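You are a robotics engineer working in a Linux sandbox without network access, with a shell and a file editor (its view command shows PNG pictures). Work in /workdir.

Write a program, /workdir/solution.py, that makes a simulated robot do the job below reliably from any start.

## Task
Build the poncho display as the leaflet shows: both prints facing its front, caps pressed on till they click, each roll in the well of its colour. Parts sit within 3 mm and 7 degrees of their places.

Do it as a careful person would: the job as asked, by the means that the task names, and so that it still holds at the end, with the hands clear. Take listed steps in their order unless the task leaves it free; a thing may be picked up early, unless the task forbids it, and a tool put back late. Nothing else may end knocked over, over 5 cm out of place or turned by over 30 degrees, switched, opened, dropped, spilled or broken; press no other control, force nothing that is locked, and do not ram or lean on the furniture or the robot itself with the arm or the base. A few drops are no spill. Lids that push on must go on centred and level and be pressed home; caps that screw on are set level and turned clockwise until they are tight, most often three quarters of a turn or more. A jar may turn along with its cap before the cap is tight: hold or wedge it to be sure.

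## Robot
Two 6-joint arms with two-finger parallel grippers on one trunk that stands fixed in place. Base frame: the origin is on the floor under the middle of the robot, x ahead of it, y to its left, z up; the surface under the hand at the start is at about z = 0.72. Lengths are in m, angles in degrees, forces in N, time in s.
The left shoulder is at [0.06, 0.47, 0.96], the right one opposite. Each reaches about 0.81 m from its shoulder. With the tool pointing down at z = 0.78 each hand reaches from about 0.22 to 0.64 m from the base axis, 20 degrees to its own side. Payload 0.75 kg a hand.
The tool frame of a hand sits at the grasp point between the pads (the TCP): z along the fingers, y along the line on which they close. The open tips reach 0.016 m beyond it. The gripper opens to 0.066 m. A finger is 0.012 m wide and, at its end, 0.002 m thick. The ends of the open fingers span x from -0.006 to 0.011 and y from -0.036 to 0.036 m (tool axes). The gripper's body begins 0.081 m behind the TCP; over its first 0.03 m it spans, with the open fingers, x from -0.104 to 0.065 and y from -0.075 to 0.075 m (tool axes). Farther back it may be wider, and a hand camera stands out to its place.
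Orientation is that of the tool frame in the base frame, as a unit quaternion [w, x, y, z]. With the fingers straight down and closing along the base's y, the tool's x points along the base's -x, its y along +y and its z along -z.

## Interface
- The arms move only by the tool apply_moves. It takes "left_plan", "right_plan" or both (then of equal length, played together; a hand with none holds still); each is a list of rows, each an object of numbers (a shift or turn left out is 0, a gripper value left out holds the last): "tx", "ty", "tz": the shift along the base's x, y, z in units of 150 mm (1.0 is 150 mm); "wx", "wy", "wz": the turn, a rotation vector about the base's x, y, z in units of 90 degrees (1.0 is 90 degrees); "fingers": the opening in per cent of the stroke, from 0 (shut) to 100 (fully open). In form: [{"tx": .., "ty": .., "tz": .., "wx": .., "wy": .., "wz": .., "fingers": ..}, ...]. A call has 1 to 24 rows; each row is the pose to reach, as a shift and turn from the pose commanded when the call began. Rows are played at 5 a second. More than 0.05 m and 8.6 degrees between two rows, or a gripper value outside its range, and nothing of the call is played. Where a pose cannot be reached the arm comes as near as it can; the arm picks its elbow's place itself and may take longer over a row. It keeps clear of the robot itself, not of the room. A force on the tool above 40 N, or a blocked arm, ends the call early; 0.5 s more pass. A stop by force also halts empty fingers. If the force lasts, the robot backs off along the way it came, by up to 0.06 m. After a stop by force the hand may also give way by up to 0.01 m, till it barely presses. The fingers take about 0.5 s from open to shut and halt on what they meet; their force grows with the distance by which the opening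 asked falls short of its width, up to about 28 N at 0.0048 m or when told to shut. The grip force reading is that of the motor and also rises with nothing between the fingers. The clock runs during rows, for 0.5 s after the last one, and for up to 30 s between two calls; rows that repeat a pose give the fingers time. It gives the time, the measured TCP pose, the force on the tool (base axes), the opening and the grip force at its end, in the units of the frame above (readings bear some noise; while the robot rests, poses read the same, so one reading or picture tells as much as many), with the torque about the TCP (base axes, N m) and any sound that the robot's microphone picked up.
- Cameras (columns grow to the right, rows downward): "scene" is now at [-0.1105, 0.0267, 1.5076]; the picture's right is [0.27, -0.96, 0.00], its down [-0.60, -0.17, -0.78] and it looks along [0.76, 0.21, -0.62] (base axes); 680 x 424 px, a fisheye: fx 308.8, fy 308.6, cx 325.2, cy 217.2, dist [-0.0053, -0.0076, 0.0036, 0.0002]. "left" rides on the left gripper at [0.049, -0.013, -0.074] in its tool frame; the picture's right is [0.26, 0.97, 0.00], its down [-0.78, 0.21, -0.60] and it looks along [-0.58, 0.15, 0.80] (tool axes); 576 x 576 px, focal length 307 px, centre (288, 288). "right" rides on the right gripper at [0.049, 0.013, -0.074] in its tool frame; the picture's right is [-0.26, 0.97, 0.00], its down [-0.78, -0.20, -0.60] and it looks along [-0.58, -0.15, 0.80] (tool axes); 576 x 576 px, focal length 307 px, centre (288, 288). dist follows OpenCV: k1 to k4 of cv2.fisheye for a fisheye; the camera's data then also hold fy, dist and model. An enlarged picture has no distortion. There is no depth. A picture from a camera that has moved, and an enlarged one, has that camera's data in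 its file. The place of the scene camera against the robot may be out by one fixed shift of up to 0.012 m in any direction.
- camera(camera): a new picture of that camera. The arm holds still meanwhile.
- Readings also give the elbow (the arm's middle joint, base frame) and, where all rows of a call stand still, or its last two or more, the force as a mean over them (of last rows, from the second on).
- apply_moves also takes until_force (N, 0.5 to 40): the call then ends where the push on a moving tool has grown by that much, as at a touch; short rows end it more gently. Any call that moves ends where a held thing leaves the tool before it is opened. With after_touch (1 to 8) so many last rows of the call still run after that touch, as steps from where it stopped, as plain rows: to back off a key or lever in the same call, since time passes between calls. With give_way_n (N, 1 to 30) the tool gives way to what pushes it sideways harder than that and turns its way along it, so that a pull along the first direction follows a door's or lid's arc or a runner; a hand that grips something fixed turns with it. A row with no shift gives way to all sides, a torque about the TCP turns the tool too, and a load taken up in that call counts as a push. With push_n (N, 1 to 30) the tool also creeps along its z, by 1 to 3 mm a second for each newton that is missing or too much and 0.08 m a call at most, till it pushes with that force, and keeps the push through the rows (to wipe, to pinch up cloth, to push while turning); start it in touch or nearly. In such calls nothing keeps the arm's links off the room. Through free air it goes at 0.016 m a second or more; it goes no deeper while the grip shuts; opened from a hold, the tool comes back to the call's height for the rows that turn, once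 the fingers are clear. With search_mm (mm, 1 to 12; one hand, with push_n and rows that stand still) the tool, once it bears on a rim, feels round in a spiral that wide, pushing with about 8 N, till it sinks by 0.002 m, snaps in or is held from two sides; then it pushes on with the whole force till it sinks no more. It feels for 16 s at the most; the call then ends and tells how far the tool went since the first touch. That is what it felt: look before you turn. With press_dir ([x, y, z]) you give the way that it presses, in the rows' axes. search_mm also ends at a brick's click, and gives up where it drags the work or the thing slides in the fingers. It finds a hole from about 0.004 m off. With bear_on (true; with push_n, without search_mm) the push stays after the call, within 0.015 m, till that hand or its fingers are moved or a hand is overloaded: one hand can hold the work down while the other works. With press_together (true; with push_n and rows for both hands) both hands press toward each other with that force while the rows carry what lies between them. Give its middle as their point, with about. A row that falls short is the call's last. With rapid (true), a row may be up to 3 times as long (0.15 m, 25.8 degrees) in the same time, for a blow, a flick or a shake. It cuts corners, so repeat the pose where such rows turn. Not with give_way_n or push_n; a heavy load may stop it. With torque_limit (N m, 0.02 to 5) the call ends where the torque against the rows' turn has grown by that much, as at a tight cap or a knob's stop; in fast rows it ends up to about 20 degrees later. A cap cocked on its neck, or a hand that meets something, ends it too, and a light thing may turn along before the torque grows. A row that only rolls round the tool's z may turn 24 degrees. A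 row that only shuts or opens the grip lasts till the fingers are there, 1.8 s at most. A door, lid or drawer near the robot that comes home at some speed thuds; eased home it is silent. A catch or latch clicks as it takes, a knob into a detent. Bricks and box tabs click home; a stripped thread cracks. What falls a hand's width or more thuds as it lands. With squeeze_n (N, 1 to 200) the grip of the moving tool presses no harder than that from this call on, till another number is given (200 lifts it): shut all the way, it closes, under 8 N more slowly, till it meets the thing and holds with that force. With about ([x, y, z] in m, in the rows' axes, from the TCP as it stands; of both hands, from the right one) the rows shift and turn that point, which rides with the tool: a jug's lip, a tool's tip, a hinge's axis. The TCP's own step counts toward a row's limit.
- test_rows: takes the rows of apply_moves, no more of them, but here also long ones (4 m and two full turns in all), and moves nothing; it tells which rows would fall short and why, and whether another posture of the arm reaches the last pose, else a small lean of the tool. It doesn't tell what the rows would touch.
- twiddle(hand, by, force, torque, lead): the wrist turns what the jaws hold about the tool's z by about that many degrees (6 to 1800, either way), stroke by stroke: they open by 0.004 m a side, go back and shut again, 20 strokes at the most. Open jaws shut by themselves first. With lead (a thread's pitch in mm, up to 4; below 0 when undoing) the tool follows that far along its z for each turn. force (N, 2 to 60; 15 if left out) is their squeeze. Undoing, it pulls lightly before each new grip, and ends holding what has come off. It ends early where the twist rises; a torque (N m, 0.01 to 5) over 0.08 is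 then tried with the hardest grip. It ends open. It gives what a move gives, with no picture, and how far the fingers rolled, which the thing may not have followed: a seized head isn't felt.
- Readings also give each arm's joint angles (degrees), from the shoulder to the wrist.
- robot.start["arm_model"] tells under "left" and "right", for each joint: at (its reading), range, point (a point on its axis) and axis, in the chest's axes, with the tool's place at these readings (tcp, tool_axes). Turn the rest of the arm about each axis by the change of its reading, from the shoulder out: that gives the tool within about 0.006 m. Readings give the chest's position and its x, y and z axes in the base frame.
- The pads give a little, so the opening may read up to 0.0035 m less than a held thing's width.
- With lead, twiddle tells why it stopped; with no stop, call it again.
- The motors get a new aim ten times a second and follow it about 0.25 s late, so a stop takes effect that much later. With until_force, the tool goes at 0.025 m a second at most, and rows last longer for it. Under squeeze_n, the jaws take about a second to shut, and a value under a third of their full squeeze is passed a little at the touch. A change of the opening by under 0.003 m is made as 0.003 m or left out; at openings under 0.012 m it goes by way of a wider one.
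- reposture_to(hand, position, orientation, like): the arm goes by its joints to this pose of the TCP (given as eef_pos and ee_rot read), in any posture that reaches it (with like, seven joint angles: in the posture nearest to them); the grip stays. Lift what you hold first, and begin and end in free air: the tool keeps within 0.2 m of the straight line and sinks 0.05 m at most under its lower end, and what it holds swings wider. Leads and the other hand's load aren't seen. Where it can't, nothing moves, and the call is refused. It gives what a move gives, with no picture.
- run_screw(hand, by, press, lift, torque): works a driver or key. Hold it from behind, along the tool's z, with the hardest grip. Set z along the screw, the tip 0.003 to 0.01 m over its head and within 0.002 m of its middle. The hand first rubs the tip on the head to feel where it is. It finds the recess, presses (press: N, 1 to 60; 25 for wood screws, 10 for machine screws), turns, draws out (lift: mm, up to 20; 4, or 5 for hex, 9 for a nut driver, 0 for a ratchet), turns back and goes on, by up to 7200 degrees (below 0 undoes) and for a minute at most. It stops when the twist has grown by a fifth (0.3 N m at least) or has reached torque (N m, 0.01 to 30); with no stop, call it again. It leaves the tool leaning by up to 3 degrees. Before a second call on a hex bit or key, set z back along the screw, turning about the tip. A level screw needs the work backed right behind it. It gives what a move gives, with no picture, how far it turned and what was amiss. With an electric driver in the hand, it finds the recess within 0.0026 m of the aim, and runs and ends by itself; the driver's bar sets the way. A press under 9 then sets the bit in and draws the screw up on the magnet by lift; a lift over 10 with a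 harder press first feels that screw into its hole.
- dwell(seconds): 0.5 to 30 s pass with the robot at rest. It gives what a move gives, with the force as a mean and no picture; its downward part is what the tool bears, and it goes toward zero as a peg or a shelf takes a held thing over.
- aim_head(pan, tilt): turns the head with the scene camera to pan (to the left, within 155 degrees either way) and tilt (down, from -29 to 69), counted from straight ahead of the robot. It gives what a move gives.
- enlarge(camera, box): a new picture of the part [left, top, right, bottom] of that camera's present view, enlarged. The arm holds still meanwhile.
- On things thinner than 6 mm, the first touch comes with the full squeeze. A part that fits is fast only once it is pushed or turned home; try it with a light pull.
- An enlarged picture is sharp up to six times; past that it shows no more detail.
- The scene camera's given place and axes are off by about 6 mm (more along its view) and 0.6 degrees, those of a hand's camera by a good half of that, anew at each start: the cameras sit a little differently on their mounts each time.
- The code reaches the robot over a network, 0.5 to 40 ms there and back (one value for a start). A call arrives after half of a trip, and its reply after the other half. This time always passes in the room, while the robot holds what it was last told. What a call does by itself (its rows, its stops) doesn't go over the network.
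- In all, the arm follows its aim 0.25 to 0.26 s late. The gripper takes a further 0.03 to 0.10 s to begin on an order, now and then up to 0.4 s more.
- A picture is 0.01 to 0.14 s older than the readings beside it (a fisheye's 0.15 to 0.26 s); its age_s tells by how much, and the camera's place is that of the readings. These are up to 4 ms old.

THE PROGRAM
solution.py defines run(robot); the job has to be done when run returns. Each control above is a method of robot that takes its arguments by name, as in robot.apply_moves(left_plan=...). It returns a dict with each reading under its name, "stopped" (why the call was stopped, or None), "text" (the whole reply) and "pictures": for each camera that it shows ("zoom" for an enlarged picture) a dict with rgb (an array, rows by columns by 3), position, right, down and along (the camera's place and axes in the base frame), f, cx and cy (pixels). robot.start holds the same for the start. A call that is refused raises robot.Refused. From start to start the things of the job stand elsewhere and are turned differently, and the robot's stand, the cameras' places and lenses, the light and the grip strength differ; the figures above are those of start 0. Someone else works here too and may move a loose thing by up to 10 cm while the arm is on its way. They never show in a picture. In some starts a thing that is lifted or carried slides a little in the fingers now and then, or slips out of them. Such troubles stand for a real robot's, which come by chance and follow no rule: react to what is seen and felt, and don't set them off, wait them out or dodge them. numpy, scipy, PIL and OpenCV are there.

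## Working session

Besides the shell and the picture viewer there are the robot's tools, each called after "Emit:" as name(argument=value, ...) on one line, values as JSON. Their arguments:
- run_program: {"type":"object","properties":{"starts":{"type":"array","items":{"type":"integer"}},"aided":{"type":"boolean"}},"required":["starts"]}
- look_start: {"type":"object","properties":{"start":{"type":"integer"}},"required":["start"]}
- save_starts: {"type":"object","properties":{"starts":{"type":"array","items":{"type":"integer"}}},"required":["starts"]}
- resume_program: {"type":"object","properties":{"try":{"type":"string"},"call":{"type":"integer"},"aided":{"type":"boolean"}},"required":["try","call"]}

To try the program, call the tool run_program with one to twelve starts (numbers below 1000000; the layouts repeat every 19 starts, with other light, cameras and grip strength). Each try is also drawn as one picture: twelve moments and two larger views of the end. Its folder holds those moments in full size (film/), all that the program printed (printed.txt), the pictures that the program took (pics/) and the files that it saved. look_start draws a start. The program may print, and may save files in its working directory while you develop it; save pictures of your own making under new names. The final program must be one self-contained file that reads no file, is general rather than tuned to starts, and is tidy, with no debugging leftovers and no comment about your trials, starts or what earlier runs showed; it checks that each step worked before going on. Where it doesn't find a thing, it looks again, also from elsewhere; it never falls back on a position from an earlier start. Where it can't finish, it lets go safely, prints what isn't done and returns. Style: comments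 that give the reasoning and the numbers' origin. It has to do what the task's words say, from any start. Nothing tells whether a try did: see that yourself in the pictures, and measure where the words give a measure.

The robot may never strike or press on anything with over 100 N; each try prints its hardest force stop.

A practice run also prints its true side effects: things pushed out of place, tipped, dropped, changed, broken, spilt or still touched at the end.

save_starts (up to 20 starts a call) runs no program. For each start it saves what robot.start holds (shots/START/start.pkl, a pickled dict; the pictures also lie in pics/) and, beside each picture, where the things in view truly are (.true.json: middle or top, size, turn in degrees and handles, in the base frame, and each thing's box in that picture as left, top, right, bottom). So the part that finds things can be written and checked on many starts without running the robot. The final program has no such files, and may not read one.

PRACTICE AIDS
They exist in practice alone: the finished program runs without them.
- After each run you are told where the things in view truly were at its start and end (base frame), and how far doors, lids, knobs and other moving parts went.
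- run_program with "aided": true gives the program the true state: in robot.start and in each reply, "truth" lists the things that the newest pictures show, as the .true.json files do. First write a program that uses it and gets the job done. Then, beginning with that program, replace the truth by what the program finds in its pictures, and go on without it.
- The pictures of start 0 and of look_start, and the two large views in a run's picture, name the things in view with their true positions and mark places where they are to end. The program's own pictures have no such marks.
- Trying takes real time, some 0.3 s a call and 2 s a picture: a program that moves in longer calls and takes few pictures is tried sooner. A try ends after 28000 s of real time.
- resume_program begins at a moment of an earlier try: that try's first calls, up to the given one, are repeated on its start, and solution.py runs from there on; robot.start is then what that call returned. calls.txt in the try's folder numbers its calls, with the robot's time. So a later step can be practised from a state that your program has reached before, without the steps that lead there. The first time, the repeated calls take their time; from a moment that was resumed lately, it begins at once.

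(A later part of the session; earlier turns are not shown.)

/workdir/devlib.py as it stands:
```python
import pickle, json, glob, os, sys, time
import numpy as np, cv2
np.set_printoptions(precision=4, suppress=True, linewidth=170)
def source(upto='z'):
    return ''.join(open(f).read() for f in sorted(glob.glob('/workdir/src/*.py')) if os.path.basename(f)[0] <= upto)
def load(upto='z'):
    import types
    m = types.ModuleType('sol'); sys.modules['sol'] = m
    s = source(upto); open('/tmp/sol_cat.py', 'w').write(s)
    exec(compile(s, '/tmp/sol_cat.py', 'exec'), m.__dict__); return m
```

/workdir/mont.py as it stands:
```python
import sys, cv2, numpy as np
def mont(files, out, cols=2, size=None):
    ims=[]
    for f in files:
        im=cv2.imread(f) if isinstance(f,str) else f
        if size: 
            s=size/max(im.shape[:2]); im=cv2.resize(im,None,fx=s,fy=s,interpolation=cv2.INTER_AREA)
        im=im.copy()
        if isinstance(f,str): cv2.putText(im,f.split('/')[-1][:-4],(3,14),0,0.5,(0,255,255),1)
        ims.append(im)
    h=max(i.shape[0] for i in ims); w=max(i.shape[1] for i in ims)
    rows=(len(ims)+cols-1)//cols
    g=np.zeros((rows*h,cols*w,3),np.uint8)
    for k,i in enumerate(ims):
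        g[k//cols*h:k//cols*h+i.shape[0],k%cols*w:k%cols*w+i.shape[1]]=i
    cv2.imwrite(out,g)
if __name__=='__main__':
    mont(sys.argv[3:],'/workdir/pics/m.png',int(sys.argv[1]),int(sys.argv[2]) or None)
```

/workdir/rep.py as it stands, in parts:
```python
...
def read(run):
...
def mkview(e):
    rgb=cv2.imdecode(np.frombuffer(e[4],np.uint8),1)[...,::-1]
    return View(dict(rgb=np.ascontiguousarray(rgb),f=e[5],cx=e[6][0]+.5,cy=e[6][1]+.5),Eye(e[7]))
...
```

```bash
cd /workdir && sed -n 1,88p src/c_vision.py
```

```text
# ------------------------------------------------------------------------------- pictures

class View:
    """A pinhole picture from one camera, which stood at a frame of the filter."""

    def __init__(self, picture, eye):
        self.eye, self.rgb, self.focal = eye, picture['rgb'], picture['f']
        self.centre = np.array([picture['cx'], picture['cy']]) - 0.5
        self.size = np.array(self.rgb.shape[1::-1])
        self.smooth = cv2.GaussianBlur(self.rgb.astype(np.float32), (0, 0), 0.8)
        self.grey, self.leeway = None, 0        # leeway widens the ranges of all colours
        self._grain = {}

    def pixels(self, points):
        return points[..., :2] / np.maximum(points[..., 2:], 0.005) * self.focal + self.centre

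    def shows(self, points):
        pixels = self.pixels(points)
        return (points[..., 2] > 0.02) & (pixels > 3).all(-1) & (pixels < self.size - 4).all(-1)

    @staticmethod
    def read(image, pixels):
        """The values of an image at a list or a table of pixels; 0 outside it."""
        shape = pixels.shape[:-1] + image.shape[2:]
        if not pixels.size:
            return np.zeros(shape)
        return cv2.remap(image, pixels.reshape(len(pixels), -1, 2).astype(np.float32), None,
                         cv2.INTER_LINEAR).reshape(shape)

    def trace(self, relative, edges):
        """Edge samples as pixels, their normals there, and the pixels' rate with the part's twist."""
        rotation, points = relative[:3, :3], carry(relative, edges[:, :3])
        lens = np.zeros((len(edges), 2, 3))
        lens[:, 0, 0] = lens[:, 1, 1] = 1
        lens[:, :, 2] = -points[:, :2] / points[:, 2:]
        lens = lens * (self.focal / points[:, 2, None, None]) @ rotation
        along = unit((lens @ edges[:, 3:, None])[..., 0])
        rates = np.concatenate([lens, np.cross(edges[:, None, :3], lens)], -1)
        return self.pixels(points), np.c_[along[:, 1], -along[:, 0]], rates

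    def grain(self, blur):
        """The direction of edges at each pixel, as a doubled angle, with a length up to 1."""
        if blur not in self._grain:
            dx, dy = (cv2.Sobel(self.smooth, -1, *order) / 8 for order in ((1, 0), (0, 1)))
            field_ = np.dstack([(dx * dx - dy * dy).sum(2), 2 * (dx * dy).sum(2)])
            # Faint edges count as much as strong ones once they stand out of the noise.
            length = np.linalg.norm(field_, axis=2, keepdims=True)
            self._grain[blur] = cv2.GaussianBlur(field_ / (length + 4 + 6 * np.median(length)), (0, 0), blur)
        return self._grain[blur]

    @cached_property
    def linear(self):
        """The cameras roll off softly from about level 212; this undoes most of that."""
        over = np.clip((self.smooth - 212) / 43, 0, 0.97)
        return np.minimum(self.smooth, 212) + 43 * np.arctanh(over)

    def balance(self, pixels):
        """Takes the board's grey to be the commonest tint among pixels that should show the board."""
        values = self.read(self.linear, pixels)
        values = values[values.min(1) > 10]
        if len(values) < 20:
            raise Trouble('the picture shows nothing of the board')
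        tints = np.log(values[:, ::2] / values[:, 1:2])
        alike = np.abs(tints[::5, None] - tints).max(-1) < 0.08
        self.grey = np.median(values[alike[alike.sum(1).argmax()]], 0)

    def tones(self, values):
        """Hue, saturation and brightness of a table of colours, with the board's grey as white."""
        return cv2.cvtColor((values / self.grey).astype(np.float32), cv2.COLOR_RGB2HSV)

    def likeness(self, colour):
        """From 0 to 1 at each pixel: how well it has that colour."""
        hue, tolerance, saturations, brightnesses = COLOURS[colour]
        h, s, v = np.moveaxis(self.tones(self.linear), -1, 0)
        margins = [(tolerance - np.abs(wrapped(h - hue))) / 4,
                   (s - saturations[0]) / 0.08, (saturations[1] - s) / 0.08,
                   (v - brightnesses[0]) / 0.15, (brightnesses[1] - v) / 0.15]
        return np.clip(0.5 + self.leeway + np.min(margins, 0), 0, 1).astype(np.float32)

    def edge_near(self, pixels, normals, reach):
        """For each sample, how far along its normal the picture has an edge, and whether it has."""
        steps = np.arange(-reach - 2, reach + 2.01, 0.5)
        along = np.c_[-normals[:, 1], normals[:, 0]]
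        lanes = []
        for side in (-2.0, 0.0, 2.0):
            at = (pixels + side * along)[:, None] + steps[:, None] * normals[:, None]
```

```bash
cd /workdir && cat > /tmp/ch.py <<'EOF'
import sys; sys.path.insert(0,'/workdir')
from rep import *
out=[]
for run,no in (('021_start88',53),('021_start94',57),('021_start102',None),('021_start90',53)):
    V,F,M=read(run); first=mkview(V[1])
    if no is None: no=[n for n in V if V[n][2]=='scene' and abs(V[n][5]-V[1][5])<8 and V[n][3]>680][0]
    v=mkview(V[no]); print(first.size,first.focal,first.centre,v.focal,v.centre)
    grid=np.stack(np.meshgrid(*map(np.arange,v.size)),-1)
    before=v.read(first.smooth,(grid-v.centre)*first.focal/v.focal+first.centre)
    d=np.abs(v.smooth-before).max(2); print(np.percentile(d,[10,50,70,80]))
    out+=[cv2.resize(v.rgb[...,::-1],(480,480)),cv2.resize(cv2.applyColorMap(np.clip(d*5,0,255).astype(np.uint8),cv2.COLORMAP_JET),(480,480))]
mont(out,'/workdir/pics/m.png',4)
EOF
python3 /tmp/ch.py
```

```text
[680 680] 332.0 [341.1 346.1] 332.0 [338.6 346.1]
[1.2269 3.702  5.1202 6.039 ]
[680 680] 332.0 [341.1 346.1] 332.0 [341.1 346.1]
[0.4136 1.6871 2.5473 3.3382]
[680 680] 332.0 [341.1 346.1] 325.6 [332.2 350. ]
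[ 5.0466 14.9677 19.0484 22.087 ]
[680 680] 332.0 [341.1 346.1] 334.1 [339.9 344.9]
[0.3182 1.5771 2.8487 4.4432]
```

View /workdir/pics/m.png

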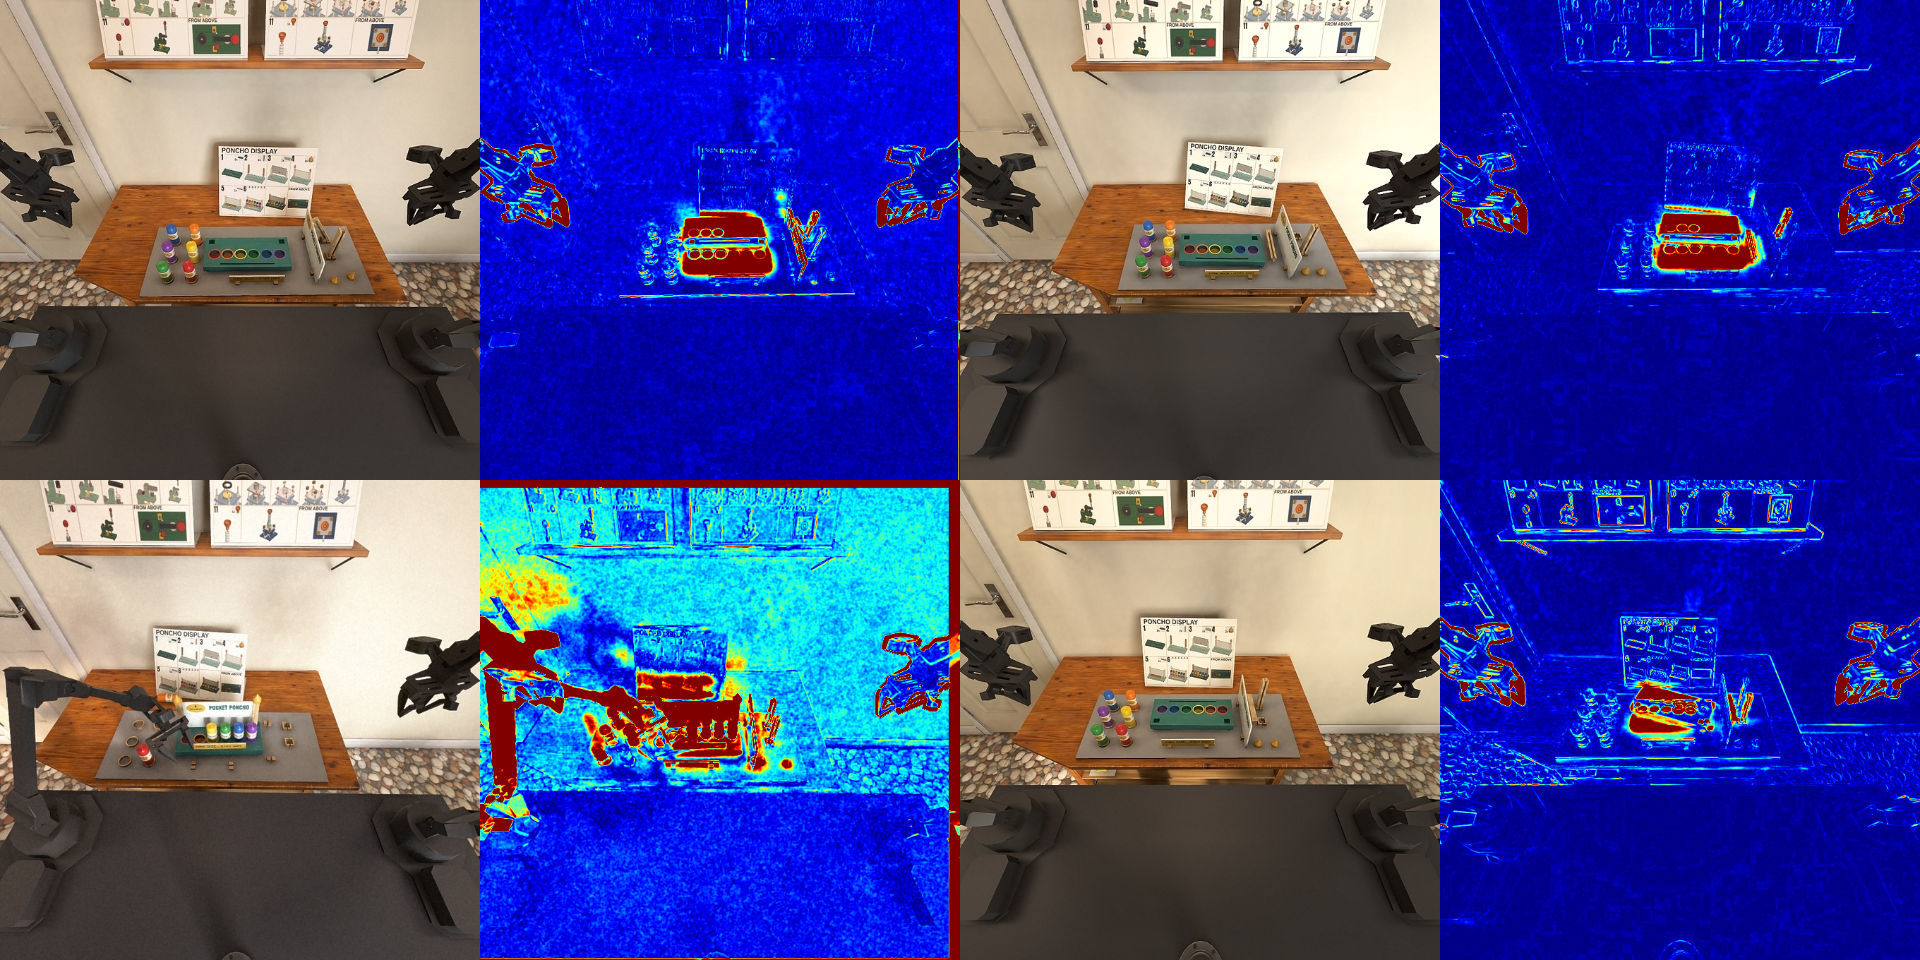

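```bash
cd /workdir; ls; wc -l src/*; cat build.sh; cat x3.py
```

```text
__pycache__
a1.py
a10.py
a11.py
a12.py
a13.py
a14.py
a15.py
a2.py
a5.py
a6.py
a7.py
a8.py
a9.py
build.sh
cal.pkl
ck.py
col.py
col2.py
col3.py
col4.py
col5.py
dev.py
devlib.py
drop.py
dry.py
e1.py
e2.py
e3.py
e4.py
e5.py
explib.py
fake.py
held.py
held2.py
held3.py
held4.py
held5.py
held6.py
held_data.py
kin.py
lg.sh
mont.py
pics
plot.py
rect.py
rep.py
runs
shots
solution.py
src
src_013
src_014
src_015
src_016
src_019
src_020
src_021
start0
t1.py
t10.py
t11.py
t2.py
t3.py
t4.py
t5.py
t6.py
t7.py
t8.py
t9.py
use.sh
vis0.py
x1.py
x2.py
x3.py
   258 src/a_geometry.py
   152 src/b_shapes.py
   257 src/c_vision.py
   152 src/d_belief.py
   175 src/e_arm.py
   305 src/f_scene.py
   457 src/g_plan.py
   396 src/h_handling.py
   231 src/i_fitting.py
   220 src/j_job.py
  2603 total
#!/bin/sh
# build.sh            -> final program;   build.sh X.py -> with dev hooks and experiment X.py
cd /workdir
if [ -z "$1" ]; then cat src/*.py > solution.py; else cat src/*.py dev.py "$1" > solution.py; fi
python3 -m py_compile solution.py && wc -l solution.py

# ---- practice only: open the jaws during some carries, to try the recovery
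_rng = None; _dropped = set(); _want = [None]
_P_DROP = {ROLL: 0.45, CAP: 0.5, POST: 0.35}
_carry = Handler.carry_to
def _carry2(self, part, berth):
    global _rng
    if _rng is None: _rng = np.random.default_rng(int(abs(self.scene.robot.start['left_eef_pos'][0] * 1e4 + self.scene.robot.start['right_eef_pos'][1] * 1e7)))
    if part not in _dropped:
        _dropped.add(part)
        if _rng.random() < _P_DROP.get(part.shape, 0): _want[0] = (self.holder(part), int(_rng.integers(2, 16)), part.name)
    try: return _carry(self, part, berth)
    finally: _want[0] = None
Handler.carry_to = _carry2
_play = Arm.play
def _play2(self, commands, opening=None):
    if _want[0] and _want[0][0] is self and len(commands) > 8:
        _, k, name = _want[0]; _want[0] = None; k = min(k, len(commands) - 5)
        _play(self, commands[:k]); log('FORCED DROP', name, self.tool.world()[:3, 3].round(3))
        _play(self, commands[k:k + 2], STROKE)
        self.halt(_play(self, [self.command] * 2, 0), 'let go for practice')
    return _play(self, commands, opening)
Arm.play = _play2
```

```bash
cd /workdir; cat src/f_scene.py
```

```text
# --------------------------------------------------------------------------------- looking

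# In the base's axes. A part that stands on the board may be anywhere on it, but is level and
# at its height; one that has fallen may lie on the table, or with an end on something.
STANDING = spread((50, 50, 0.3), (0.3, 0.3, 20))
FALLEN = spread((50, 50, 8), (8, 8, 20))
# How far from the truth a search leaves a part; it tells nothing about height and tilt.
ROUGHLY = spread((3, 3, 1000), (90, 90, 4))
TABLE = lattice((0.24, 0.70), both(0.52), (TABLE_TOP, 0.82))


def in_axes_of(frame, doubt):
    """A covariance given in the base's axes, in a frame's own."""
    turned = adjoint(pose(frame[:3, :3].T, np.zeros(3)))
    return turned @ doubt @ turned.T


def ways_to_stand(shape):
    """The poses in which a shape stands on the board over the base's origin, finely enough to find it."""
    angles = {BOARD: np.arange(70, 111, 1.5), PLINTH: np.arange(0, 360, 3), SIGN: np.arange(0, 180, 2),
              STRIP: np.arange(0, 180, 3), POST: np.arange(0, 360, 15)}.get(shape, np.zeros(1))
    return shift(z=BOARD_TOP + PLINTH_HIGH * (shape is PLINTH)) @ turn_z(angles)


def on_floor(shape, turns):
    """The poses with those turns in which a shape touches the level of the origin, centred over it."""
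    corners = carry(turns, np.vstack([solid.corners for solid in shape.solids]))
    return shift(*-corners[..., :2].mean(1).T, -corners[..., 2].min(1)) @ turns


def ways_to_lie(shape):
    """Likewise for a shape that has fallen; a cap lies on its wall or on its cone, and a post may lean."""
    sweeps = {POST: [(90, 180, 4), (65, 360, 8), (45, 360, 10), (25, 360, 15)], ROLL: [(90, 180, 6)],
              CAP: [(90, 360, 15), (ON_CONE, 360, 15)]}.get(shape, [(90, 180, 2)])
    tip = turn_x if shape in PLATES else turn_y
    turns = np.vstack([turn_z(np.arange(0, end, step)) @ tip(tilt) for tilt, end, step in sweeps])
    return shift(z=BOARD_TOP) @ on_floor(shape, turns)


def settled(frame, rests):
    """A pose brought to the height and tilt of the way to rest that is most like it."""
    rest = rests[np.argmax(rests[:, 2, :3] @ frame[2, :3])]
    return shift(*frame[:2, 3]) @ turn_z(yaw_of(frame @ inverse(rest))) @ shift(*-rest[:2, 3]) @ rest


def tells(found, part):
    """Whether a view shows enough of a part to say if it is there."""
    return found.count >= min(0.15 * len(part.shape.creases) + 12, 40)


class Scene:
    """The robot and the parts as far as they are known, and the ways to look at them."""

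    def __init__(self, robot):
        self.robot, self.belief, self.arms = robot, Belief(), []
        self.arms += [Arm(robot, self.belief, hand, self.arms) for hand in SIDE]
        self.board, self.plinth, self.sign, self.strip = (Part(self.belief, *spec) for spec in (
            ('board', BOARD, 'grey'), ('plinth', PLINTH, 'teal'), ('sign', SIGN, 'cream'), ('strip', STRIP, 'ochre')))
        self.posts = [Part(self.belief, 'post', POST, 'wood') for _ in range(2)]
        self.caps = [Part(self.belief, 'cap', CAP, 'ochre') for _ in range(2)]
        self.rolls = [Part(self.belief, colour + ' roll', ROLL, colour) for colour in ROLL_COLOURS]
        self.parts = [self.plinth, self.sign, *self.rolls, self.strip, *self.posts, *self.caps]
        self.stands, self.lens, self.eye = [], None, None

    def aim_head(self, pan):
        """The head stays where this puts it, so that its camera's error is one fixed pose."""
        self.robot.aim_head(pan=pan, tilt=50)
        self.lens = self.robot.camera(camera='scene')['pictures']['scene']
        # 6 mm and 0.6 degrees at each start, and a fixed shift of up to 12 mm.
        self.eye = Frame(self.belief, camera_pose(self.lens), spread(8, 0.6))

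    def view(self, points, arm=None):
        """A picture from the head, or from a hand, enlarged to take in these points."""
        eye, lens = (arm.eye, arm.lens) if arm else (self.eye, self.lens)
        seen = carry(inverse(eye.world()), points)
        if arm:
            pixels = seen[:, :2] / np.maximum(seen[:, 2:], 0.005)
        else:
            radius = np.hypot(seen[:, 0], seen[:, 1])
            angle = np.arctan2(radius, seen[:, 2])
            pixels = seen[:, :2] * (angle * np.polyval(np.r_[lens['dist'][::-1], 1], angle ** 2) / radius)[:, None]
        size = np.array(lens['rgb'].shape[1::-1])
        pixels = np.clip(pixels * lens['f'] + (lens['cx'], lens['cy']), 0, size)
        # Enlarging shows more only up to six times.
        side = np.clip(np.ptp(pixels, axis=0).max() * 1.1 + 8, size[0] / (3.5 if arm else 6), size[1])
        corner = np.clip((pixels.min(0) + pixels.max(0) - side) / 2, 0, size - side).astype(int)
        reply = self.robot.enlarge(camera=arm.hand if arm else 'scene',
                                   box=[*corner.tolist(), *(corner + int(side)).tolist()])
        return View(reply['pictures']['zoom'], eye)

    def overview(self, points, arm=None, leeway=0):
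        """A view with its colours set against the board, or against where a board can be."""
        view = self.view(points, arm)
        view.leeway = leeway
        frame = self.board.world() if self.board.known else shift(0.44, 0, BOARD_TOP) @ turn_z(90)
        points = carry(frame, lattice(np.linspace(-0.38, 0.38, 77), np.linspace(-0.14, 0.14, 29), [0]))
        view.balance(view.pixels(carry(inverse(view.eye.world()), points)))
        return view

    def deck(self):
        """The board's pose for planning: it lies level, even where its estimate does not."""
        board = self.board.world()
        return shift(*board[:2, 3], BOARD_TOP) @ turn_z(yaw_of(board))

    def fixtures(self):
        return [solid.at(self.deck()) for solid in self.stands]

    def over(self, part, beyond):
        """A test for points that lie over the board or the plinth, or not far beyond."""
        frame, sizes = inverse(part.world()), part.shape.solids[0].corners.max(0)[:2]
        return lambda points: (np.abs(carry(frame, points)[:, :2]) < sizes + beyond).all(1)

    def covers(self, view, part):
        """All that may hide a part in a view, in the camera's frame, each with a safe margin."""
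        # An edge that only just shows over the sign cannot be told from the sign's own.
        covers = [(solid, (3 if other is self.sign else 0.5) * MM) for other in self.parts
                  if other.known and other is not part for solid in other.solids()]
        # A stand that is not known yet may hide the foot of the part in it.
        own = [solid.at(part.world()) for solid in part.shape.stand if not self.stands]
        covers += [(solid, 1 * MM) for solid in self.fixtures() + own] + [(TRUNK[0], 5 * MM)]
        for arm in self.arms:
            # To a hand's own camera the margin of its fingers must not hide what lies between them.
            solids = arm.solids(wider=0.009)[:2] if view.eye is arm.eye else arm.solids()
            covers += [(solid, 2.5 * MM) for solid in solids]
        camera = inverse(view.eye.world())
        return [(solid.at(camera), margin) for solid, margin in covers]

    def unhidden(self, view, part, points):
        """The pixels of those points of a part that a view shows."""
        points = carry(inverse(view.eye.world()) @ part.world(), points)
        shown = view.shows(points)
        for solid, margin in self.covers(view, part):
            shown &= ~solid.hides(np.zeros(3), points, margin)
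        return view.pixels(points[shown])

    def in_sight(self, view, part):
        """How many edge samples of a part a view should show."""
        relative = inverse(view.eye.world()) @ part.world()
        return len(visible_edges(view, part.shape, relative, self.covers(view, part)))

    def fit(self, view, part, doubt=None):
        if doubt is None:
            doubt = self.belief.doubt(part, view.eye) + spread(0.2, 0.1)
        return match(view, part.shape, inverse(view.eye.world()) @ part.world(), doubt, self.covers(view, part))

    def observe(self, view, part, most=np.inf):
        """Learns from a view that shows a part. Gives the evidence for it, or against it below 0."""
        found = self.fit(view, part)
        # A hand sees what it holds from so close that a few edges will do.
        if not (tells(found, part) or found.count >= 15 and part.parent is view.eye.parent is not None):
            return 0.0
        if found.share > part.shape.sure:
            self.belief.fuse(part, view.eye, found)
        return min(found.count, most) * (found.share - part.shape.sure)

    def confirm(self, views, part, guesses, hasty=True):
        """Tries guesses, each a change of a part's pose with its doubt, and keeps the best.

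        If hasty, the first that the views clearly bear out will do. Gives the evidence for the best."""
        # The view that shows more of the part goes first, as it is less easily misled.
        counts = {view: self.in_sight(view, part) for view in views}
        views, before, tried = sorted(views, key=counts.get, reverse=True), self.belief.saved(), []
        for change, doubt in guesses:
            part.move(change)
            part.unsettle(doubt)
            # No guess is to win just because it would show more edges than the expected pose.
            evidence = [self.observe(view, part, counts[view] + 10) for view in views]
            clear = any(each > 0.3 * (1 - part.shape.sure) * counts[view] for view, each in zip(views, evidence))
            if hasty and min(evidence) >= 0 and (clear or not any(evidence) and not tried):
                return sum(evidence)
            # A later guess has to be clearly better than the first.
            tried.append((sum(evidence) - 6 * bool(tried), sum(evidence), self.belief.saved()))
            self.belief.restore(before)
        _, evidence, after = max(tried, key=lambda entry: entry[0])
        if evidence > 0:
            self.belief.restore(after)
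        return evidence or tried[0][1]

    def pick_twin(self, views, part):
        """Settles which way a post's groove faces, and which end of a lying part is its foot."""
        twins = part.twins()
        if len(twins) > 1:
            self.confirm(views, part, [(twin, spread(1, 0.7)) for twin in twins], hasty=False)

    def slides(self, views, part, angles):
        """The likeliest poses of a held part that has slid by up to 26 mm and turned by about these angles.

        The views vote together, as one alone often shows only edges along which the part can slide."""
        steps, covers, found = np.arange(-8, 9, 2) * MM, [self.covers(view, part) for view in views], []
        fine = (shift(*lattice(steps, [0], steps).T)[:, None] @ turn_y(np.arange(-4, 5, 2))).reshape(-1, 4, 4)
        for x, z, angle in itertools.product((-0.018, 0, 0.018), (-0.018, 0, 0.018), angles):
            frames, score = shift(x, 0, z) @ fine @ turn_y(angle) @ part.local, np.zeros(len(fine))
            for view, hiding in zip(views, covers):
                tool = inverse(view.eye.world()) @ part.parent.world()
                middle = tool @ frames[len(fine) // 2]
                edges = visible_edges(view, part.shape, middle, hiding)
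                if len(edges) >= 12:
                    # The blur bridges the steps of the search; an edge that is missing counts against a pose.
                    blur = max(1.5, round(0.8 * MM * view.focal / np.linalg.norm(tool[:3, 3])))
                    some = edges[::len(edges) // 100 + 1]
                    grain = view.read(view.grain(blur), view.pixels(carry(tool @ frames, some[:, :3])))
                    agreement = np.sqrt(blur) * (grain * doubled(view.trace(middle, some)[1])).sum(-1).mean(1)
                    score += len(edges) * (agreement - 0.25)
            found += [(score[k], frames[k]) for k in np.argsort(-score)[:6]]
        return distinct([frame for _, frame in sorted(found, key=lambda entry: -entry[0])],
                        part.shape.coloured, 0.004, len(angles) // 6 + 3)

    def free_of_others(self, view, part):
        """The pixels that no other known part accounts for."""
        mask, camera = np.ones(view.rgb.shape[:2], np.uint8), inverse(view.eye.world())
        for other in self.parts:
            if other.known and other not in (part, self.plinth) and other.parent is not part:
                points = carry(camera, other.corners())
                if (points[:, 2] > 0.02).all():
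                    cv2.fillConvexPoly(mask, cv2.convexHull(view.pixels(points).round().astype(np.int32)), 0)
        return mask

    def colour_share(self, view, part, points, colour):
        values = view.read(view.likeness(colour), self.unhidden(view, part, points))
        return values.mean() if len(values) else 0.0

    def turn_to_print(self, view, part):
        """By how many degrees a plate's pose has to be turned to have its print toward -y, or None."""
        long, high = np.ptp(part.shape.solids[0].corners, axis=0)[[0, 2]]
        face = np.sign((inverse(part.world()) @ view.eye.world())[1, 3])
        points = lattice(np.linspace(-0.42, 0.42, 80) * long, [0.0025 * face], np.linspace(0.48, 0.85, 16) * high)
        values = view.read(view.linear, self.unhidden(view, part, points)) / view.grey
        if len(values) < 200:
            return None
        # Letters are dark on a lighter ground; the strip's ground is ochre. Both backs are plain and pale.
        dark, light = np.percentile(values.sum(1), (5, 70))
        printed = dark < 0.7 * light or np.median(values.min(1) / values.max(1)) < 0.5
        return 180 * (printed == (face > 0))

    def well_colours(self):
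        """The rolls in the order of the rings around the wells. Light may shift hues, but keeps their order."""
        view = self.overview(self.plinth.corners())
        rings = [self.unhidden(view, self.plinth, circle(x, y, 0, 0.0224)[:, :3]) for x, y, _ in WELLS]
        if min(map(len, rings)) < 8:
            raise Trouble('a well is hidden')
        hues = view.tones(np.array([[np.median(view.read(view.linear, ring), 0)] for ring in rings]))[..., 0]
        errors = wrapped(hues - [COLOURS[roll.colour][0] for roll in self.rolls])
        wells, order = linear_sum_assignment(errors ** 2)
        if np.abs(errors[wells, order]).max() > 35:
            raise Trouble('the colours of the wells cannot be told')
        return [self.rolls[k] for k in order]

    def has_its_colours(self, view, part):
        """The table's wood is as orange as a roll, so a lying roll has to show its label as well."""
        if part.shape is ROLL and tilt_of(part.world()) > 45:
            label = carry(shift(z=np.array([0.044, 0.066])), circle(0, 0, 0, 0.019)[:, :3]).reshape(-1, 3)
            eye = (inverse(part.world()) @ view.eye.world())[:2, 3]
            if self.colour_share(view, part, label[unit(label[:, :2]) @ unit(eye) > 0.4], 'pale') < 0.2:
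                return False
        return self.colour_share(view, part, part.shape.coloured, part.colour) > 0.4

    def try_pose(self, view, part, frame, doubt):
        """How well a part fits a view near a pose that a search gave."""
        part.put(frame, in_axes_of(frame, doubt))
        doubts = self.belief.doubt(part, view.eye), in_axes_of(frame, ROUGHLY)
        return self.fit(view, part, np.linalg.inv(sum(np.linalg.inv(each + spread(0.01, 0.01)) for each in doubts)))

    def find(self, part, wide, rests, doubt, allowed, arm=None):
        """Searches a wide view for a part, and checks each candidate in a close one."""
        shape, middle, before = part.shape, part.shape.coloured.mean(0, keepdims=True), self.belief.saved()
        likeness = wide.likeness(part.colour) * self.free_of_others(wide, part)
        for rough in distinct(candidates(wide, shape, likeness, rests, allowed), middle, 0.02, 3):
            corners = carry(rough, np.vstack([solid.corners for solid in shape.solids]))
            view = self.view((corners[:, None] + lattice(*[both(0.012)] * 3)).reshape(-1, 3), arm)
            view.grey, view.leeway = wide.grey, wide.leeway
            frames = candidates(view, shape, view.likeness(part.colour) * self.free_of_others(view, part), rests,
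                                lambda points: np.linalg.norm(points - carry(rough, middle), axis=1) < 0.03)
            # Only the fine fit tells which way a post's groove or the plinth's slot faces.
            frames = distinct(frames, shape.coloured, 0.004, 4 if shape in (POST, PLINTH, BOARD, CAP) else 2)
            tried = [self.try_pose(view, part, frame, doubt) for frame in frames]
            found = max(tried, key=lambda each: each.share * each.count ** 0.2, default=None)
            if found and tells(found, part) and found.share > shape.sure + 0.1:
                part.put(view.eye.world() @ found.relative, doubt)
                turned = self.turn_to_print(view, part) if shape in PLATES else 0
                if turned is not None and self.has_its_colours(view, part):
                    found = self.try_pose(view, part, settled(part.world(), rests) @ turn_z(turned), doubt)
                    if found.share > shape.sure:
                        self.belief.fuse(part, view.eye, found)
                        self.pick_twin([view], part)
                        return True
        self.belief.restore(before)
        part.known = False
        return False

    def find_anyhow(self, part, wide, arm=None):
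        """Searches a view for a part that stands or lies on the board, the table or the plinth."""
        standing, on_plinth = ways_to_stand(part.shape), shift(z=PLINTH_HIGH - 0.008)
        if part.shape in (BOARD, PLINTH):
            return self.find(part, wide, standing, STANDING, self.over(self.board, 0.01), arm)

        def beside_plinth(beyond):
            return lambda points: self.over(self.board, beyond)(points) & ~self.over(self.plinth, 0)(points)

        lying = ways_to_lie(part.shape)
        ways = [(standing, STANDING, beside_plinth(0.01)), (lying, FALLEN, beside_plinth(0.2)),
                (on_plinth @ lying, FALLEN, self.over(self.plinth, 0.03)),
                (on_plinth @ standing, FALLEN, self.over(self.plinth, 0)), (standing, FALLEN, beside_plinth(0.2))]
        return any(self.find(part, wide, *way, arm) for way in ways)
```

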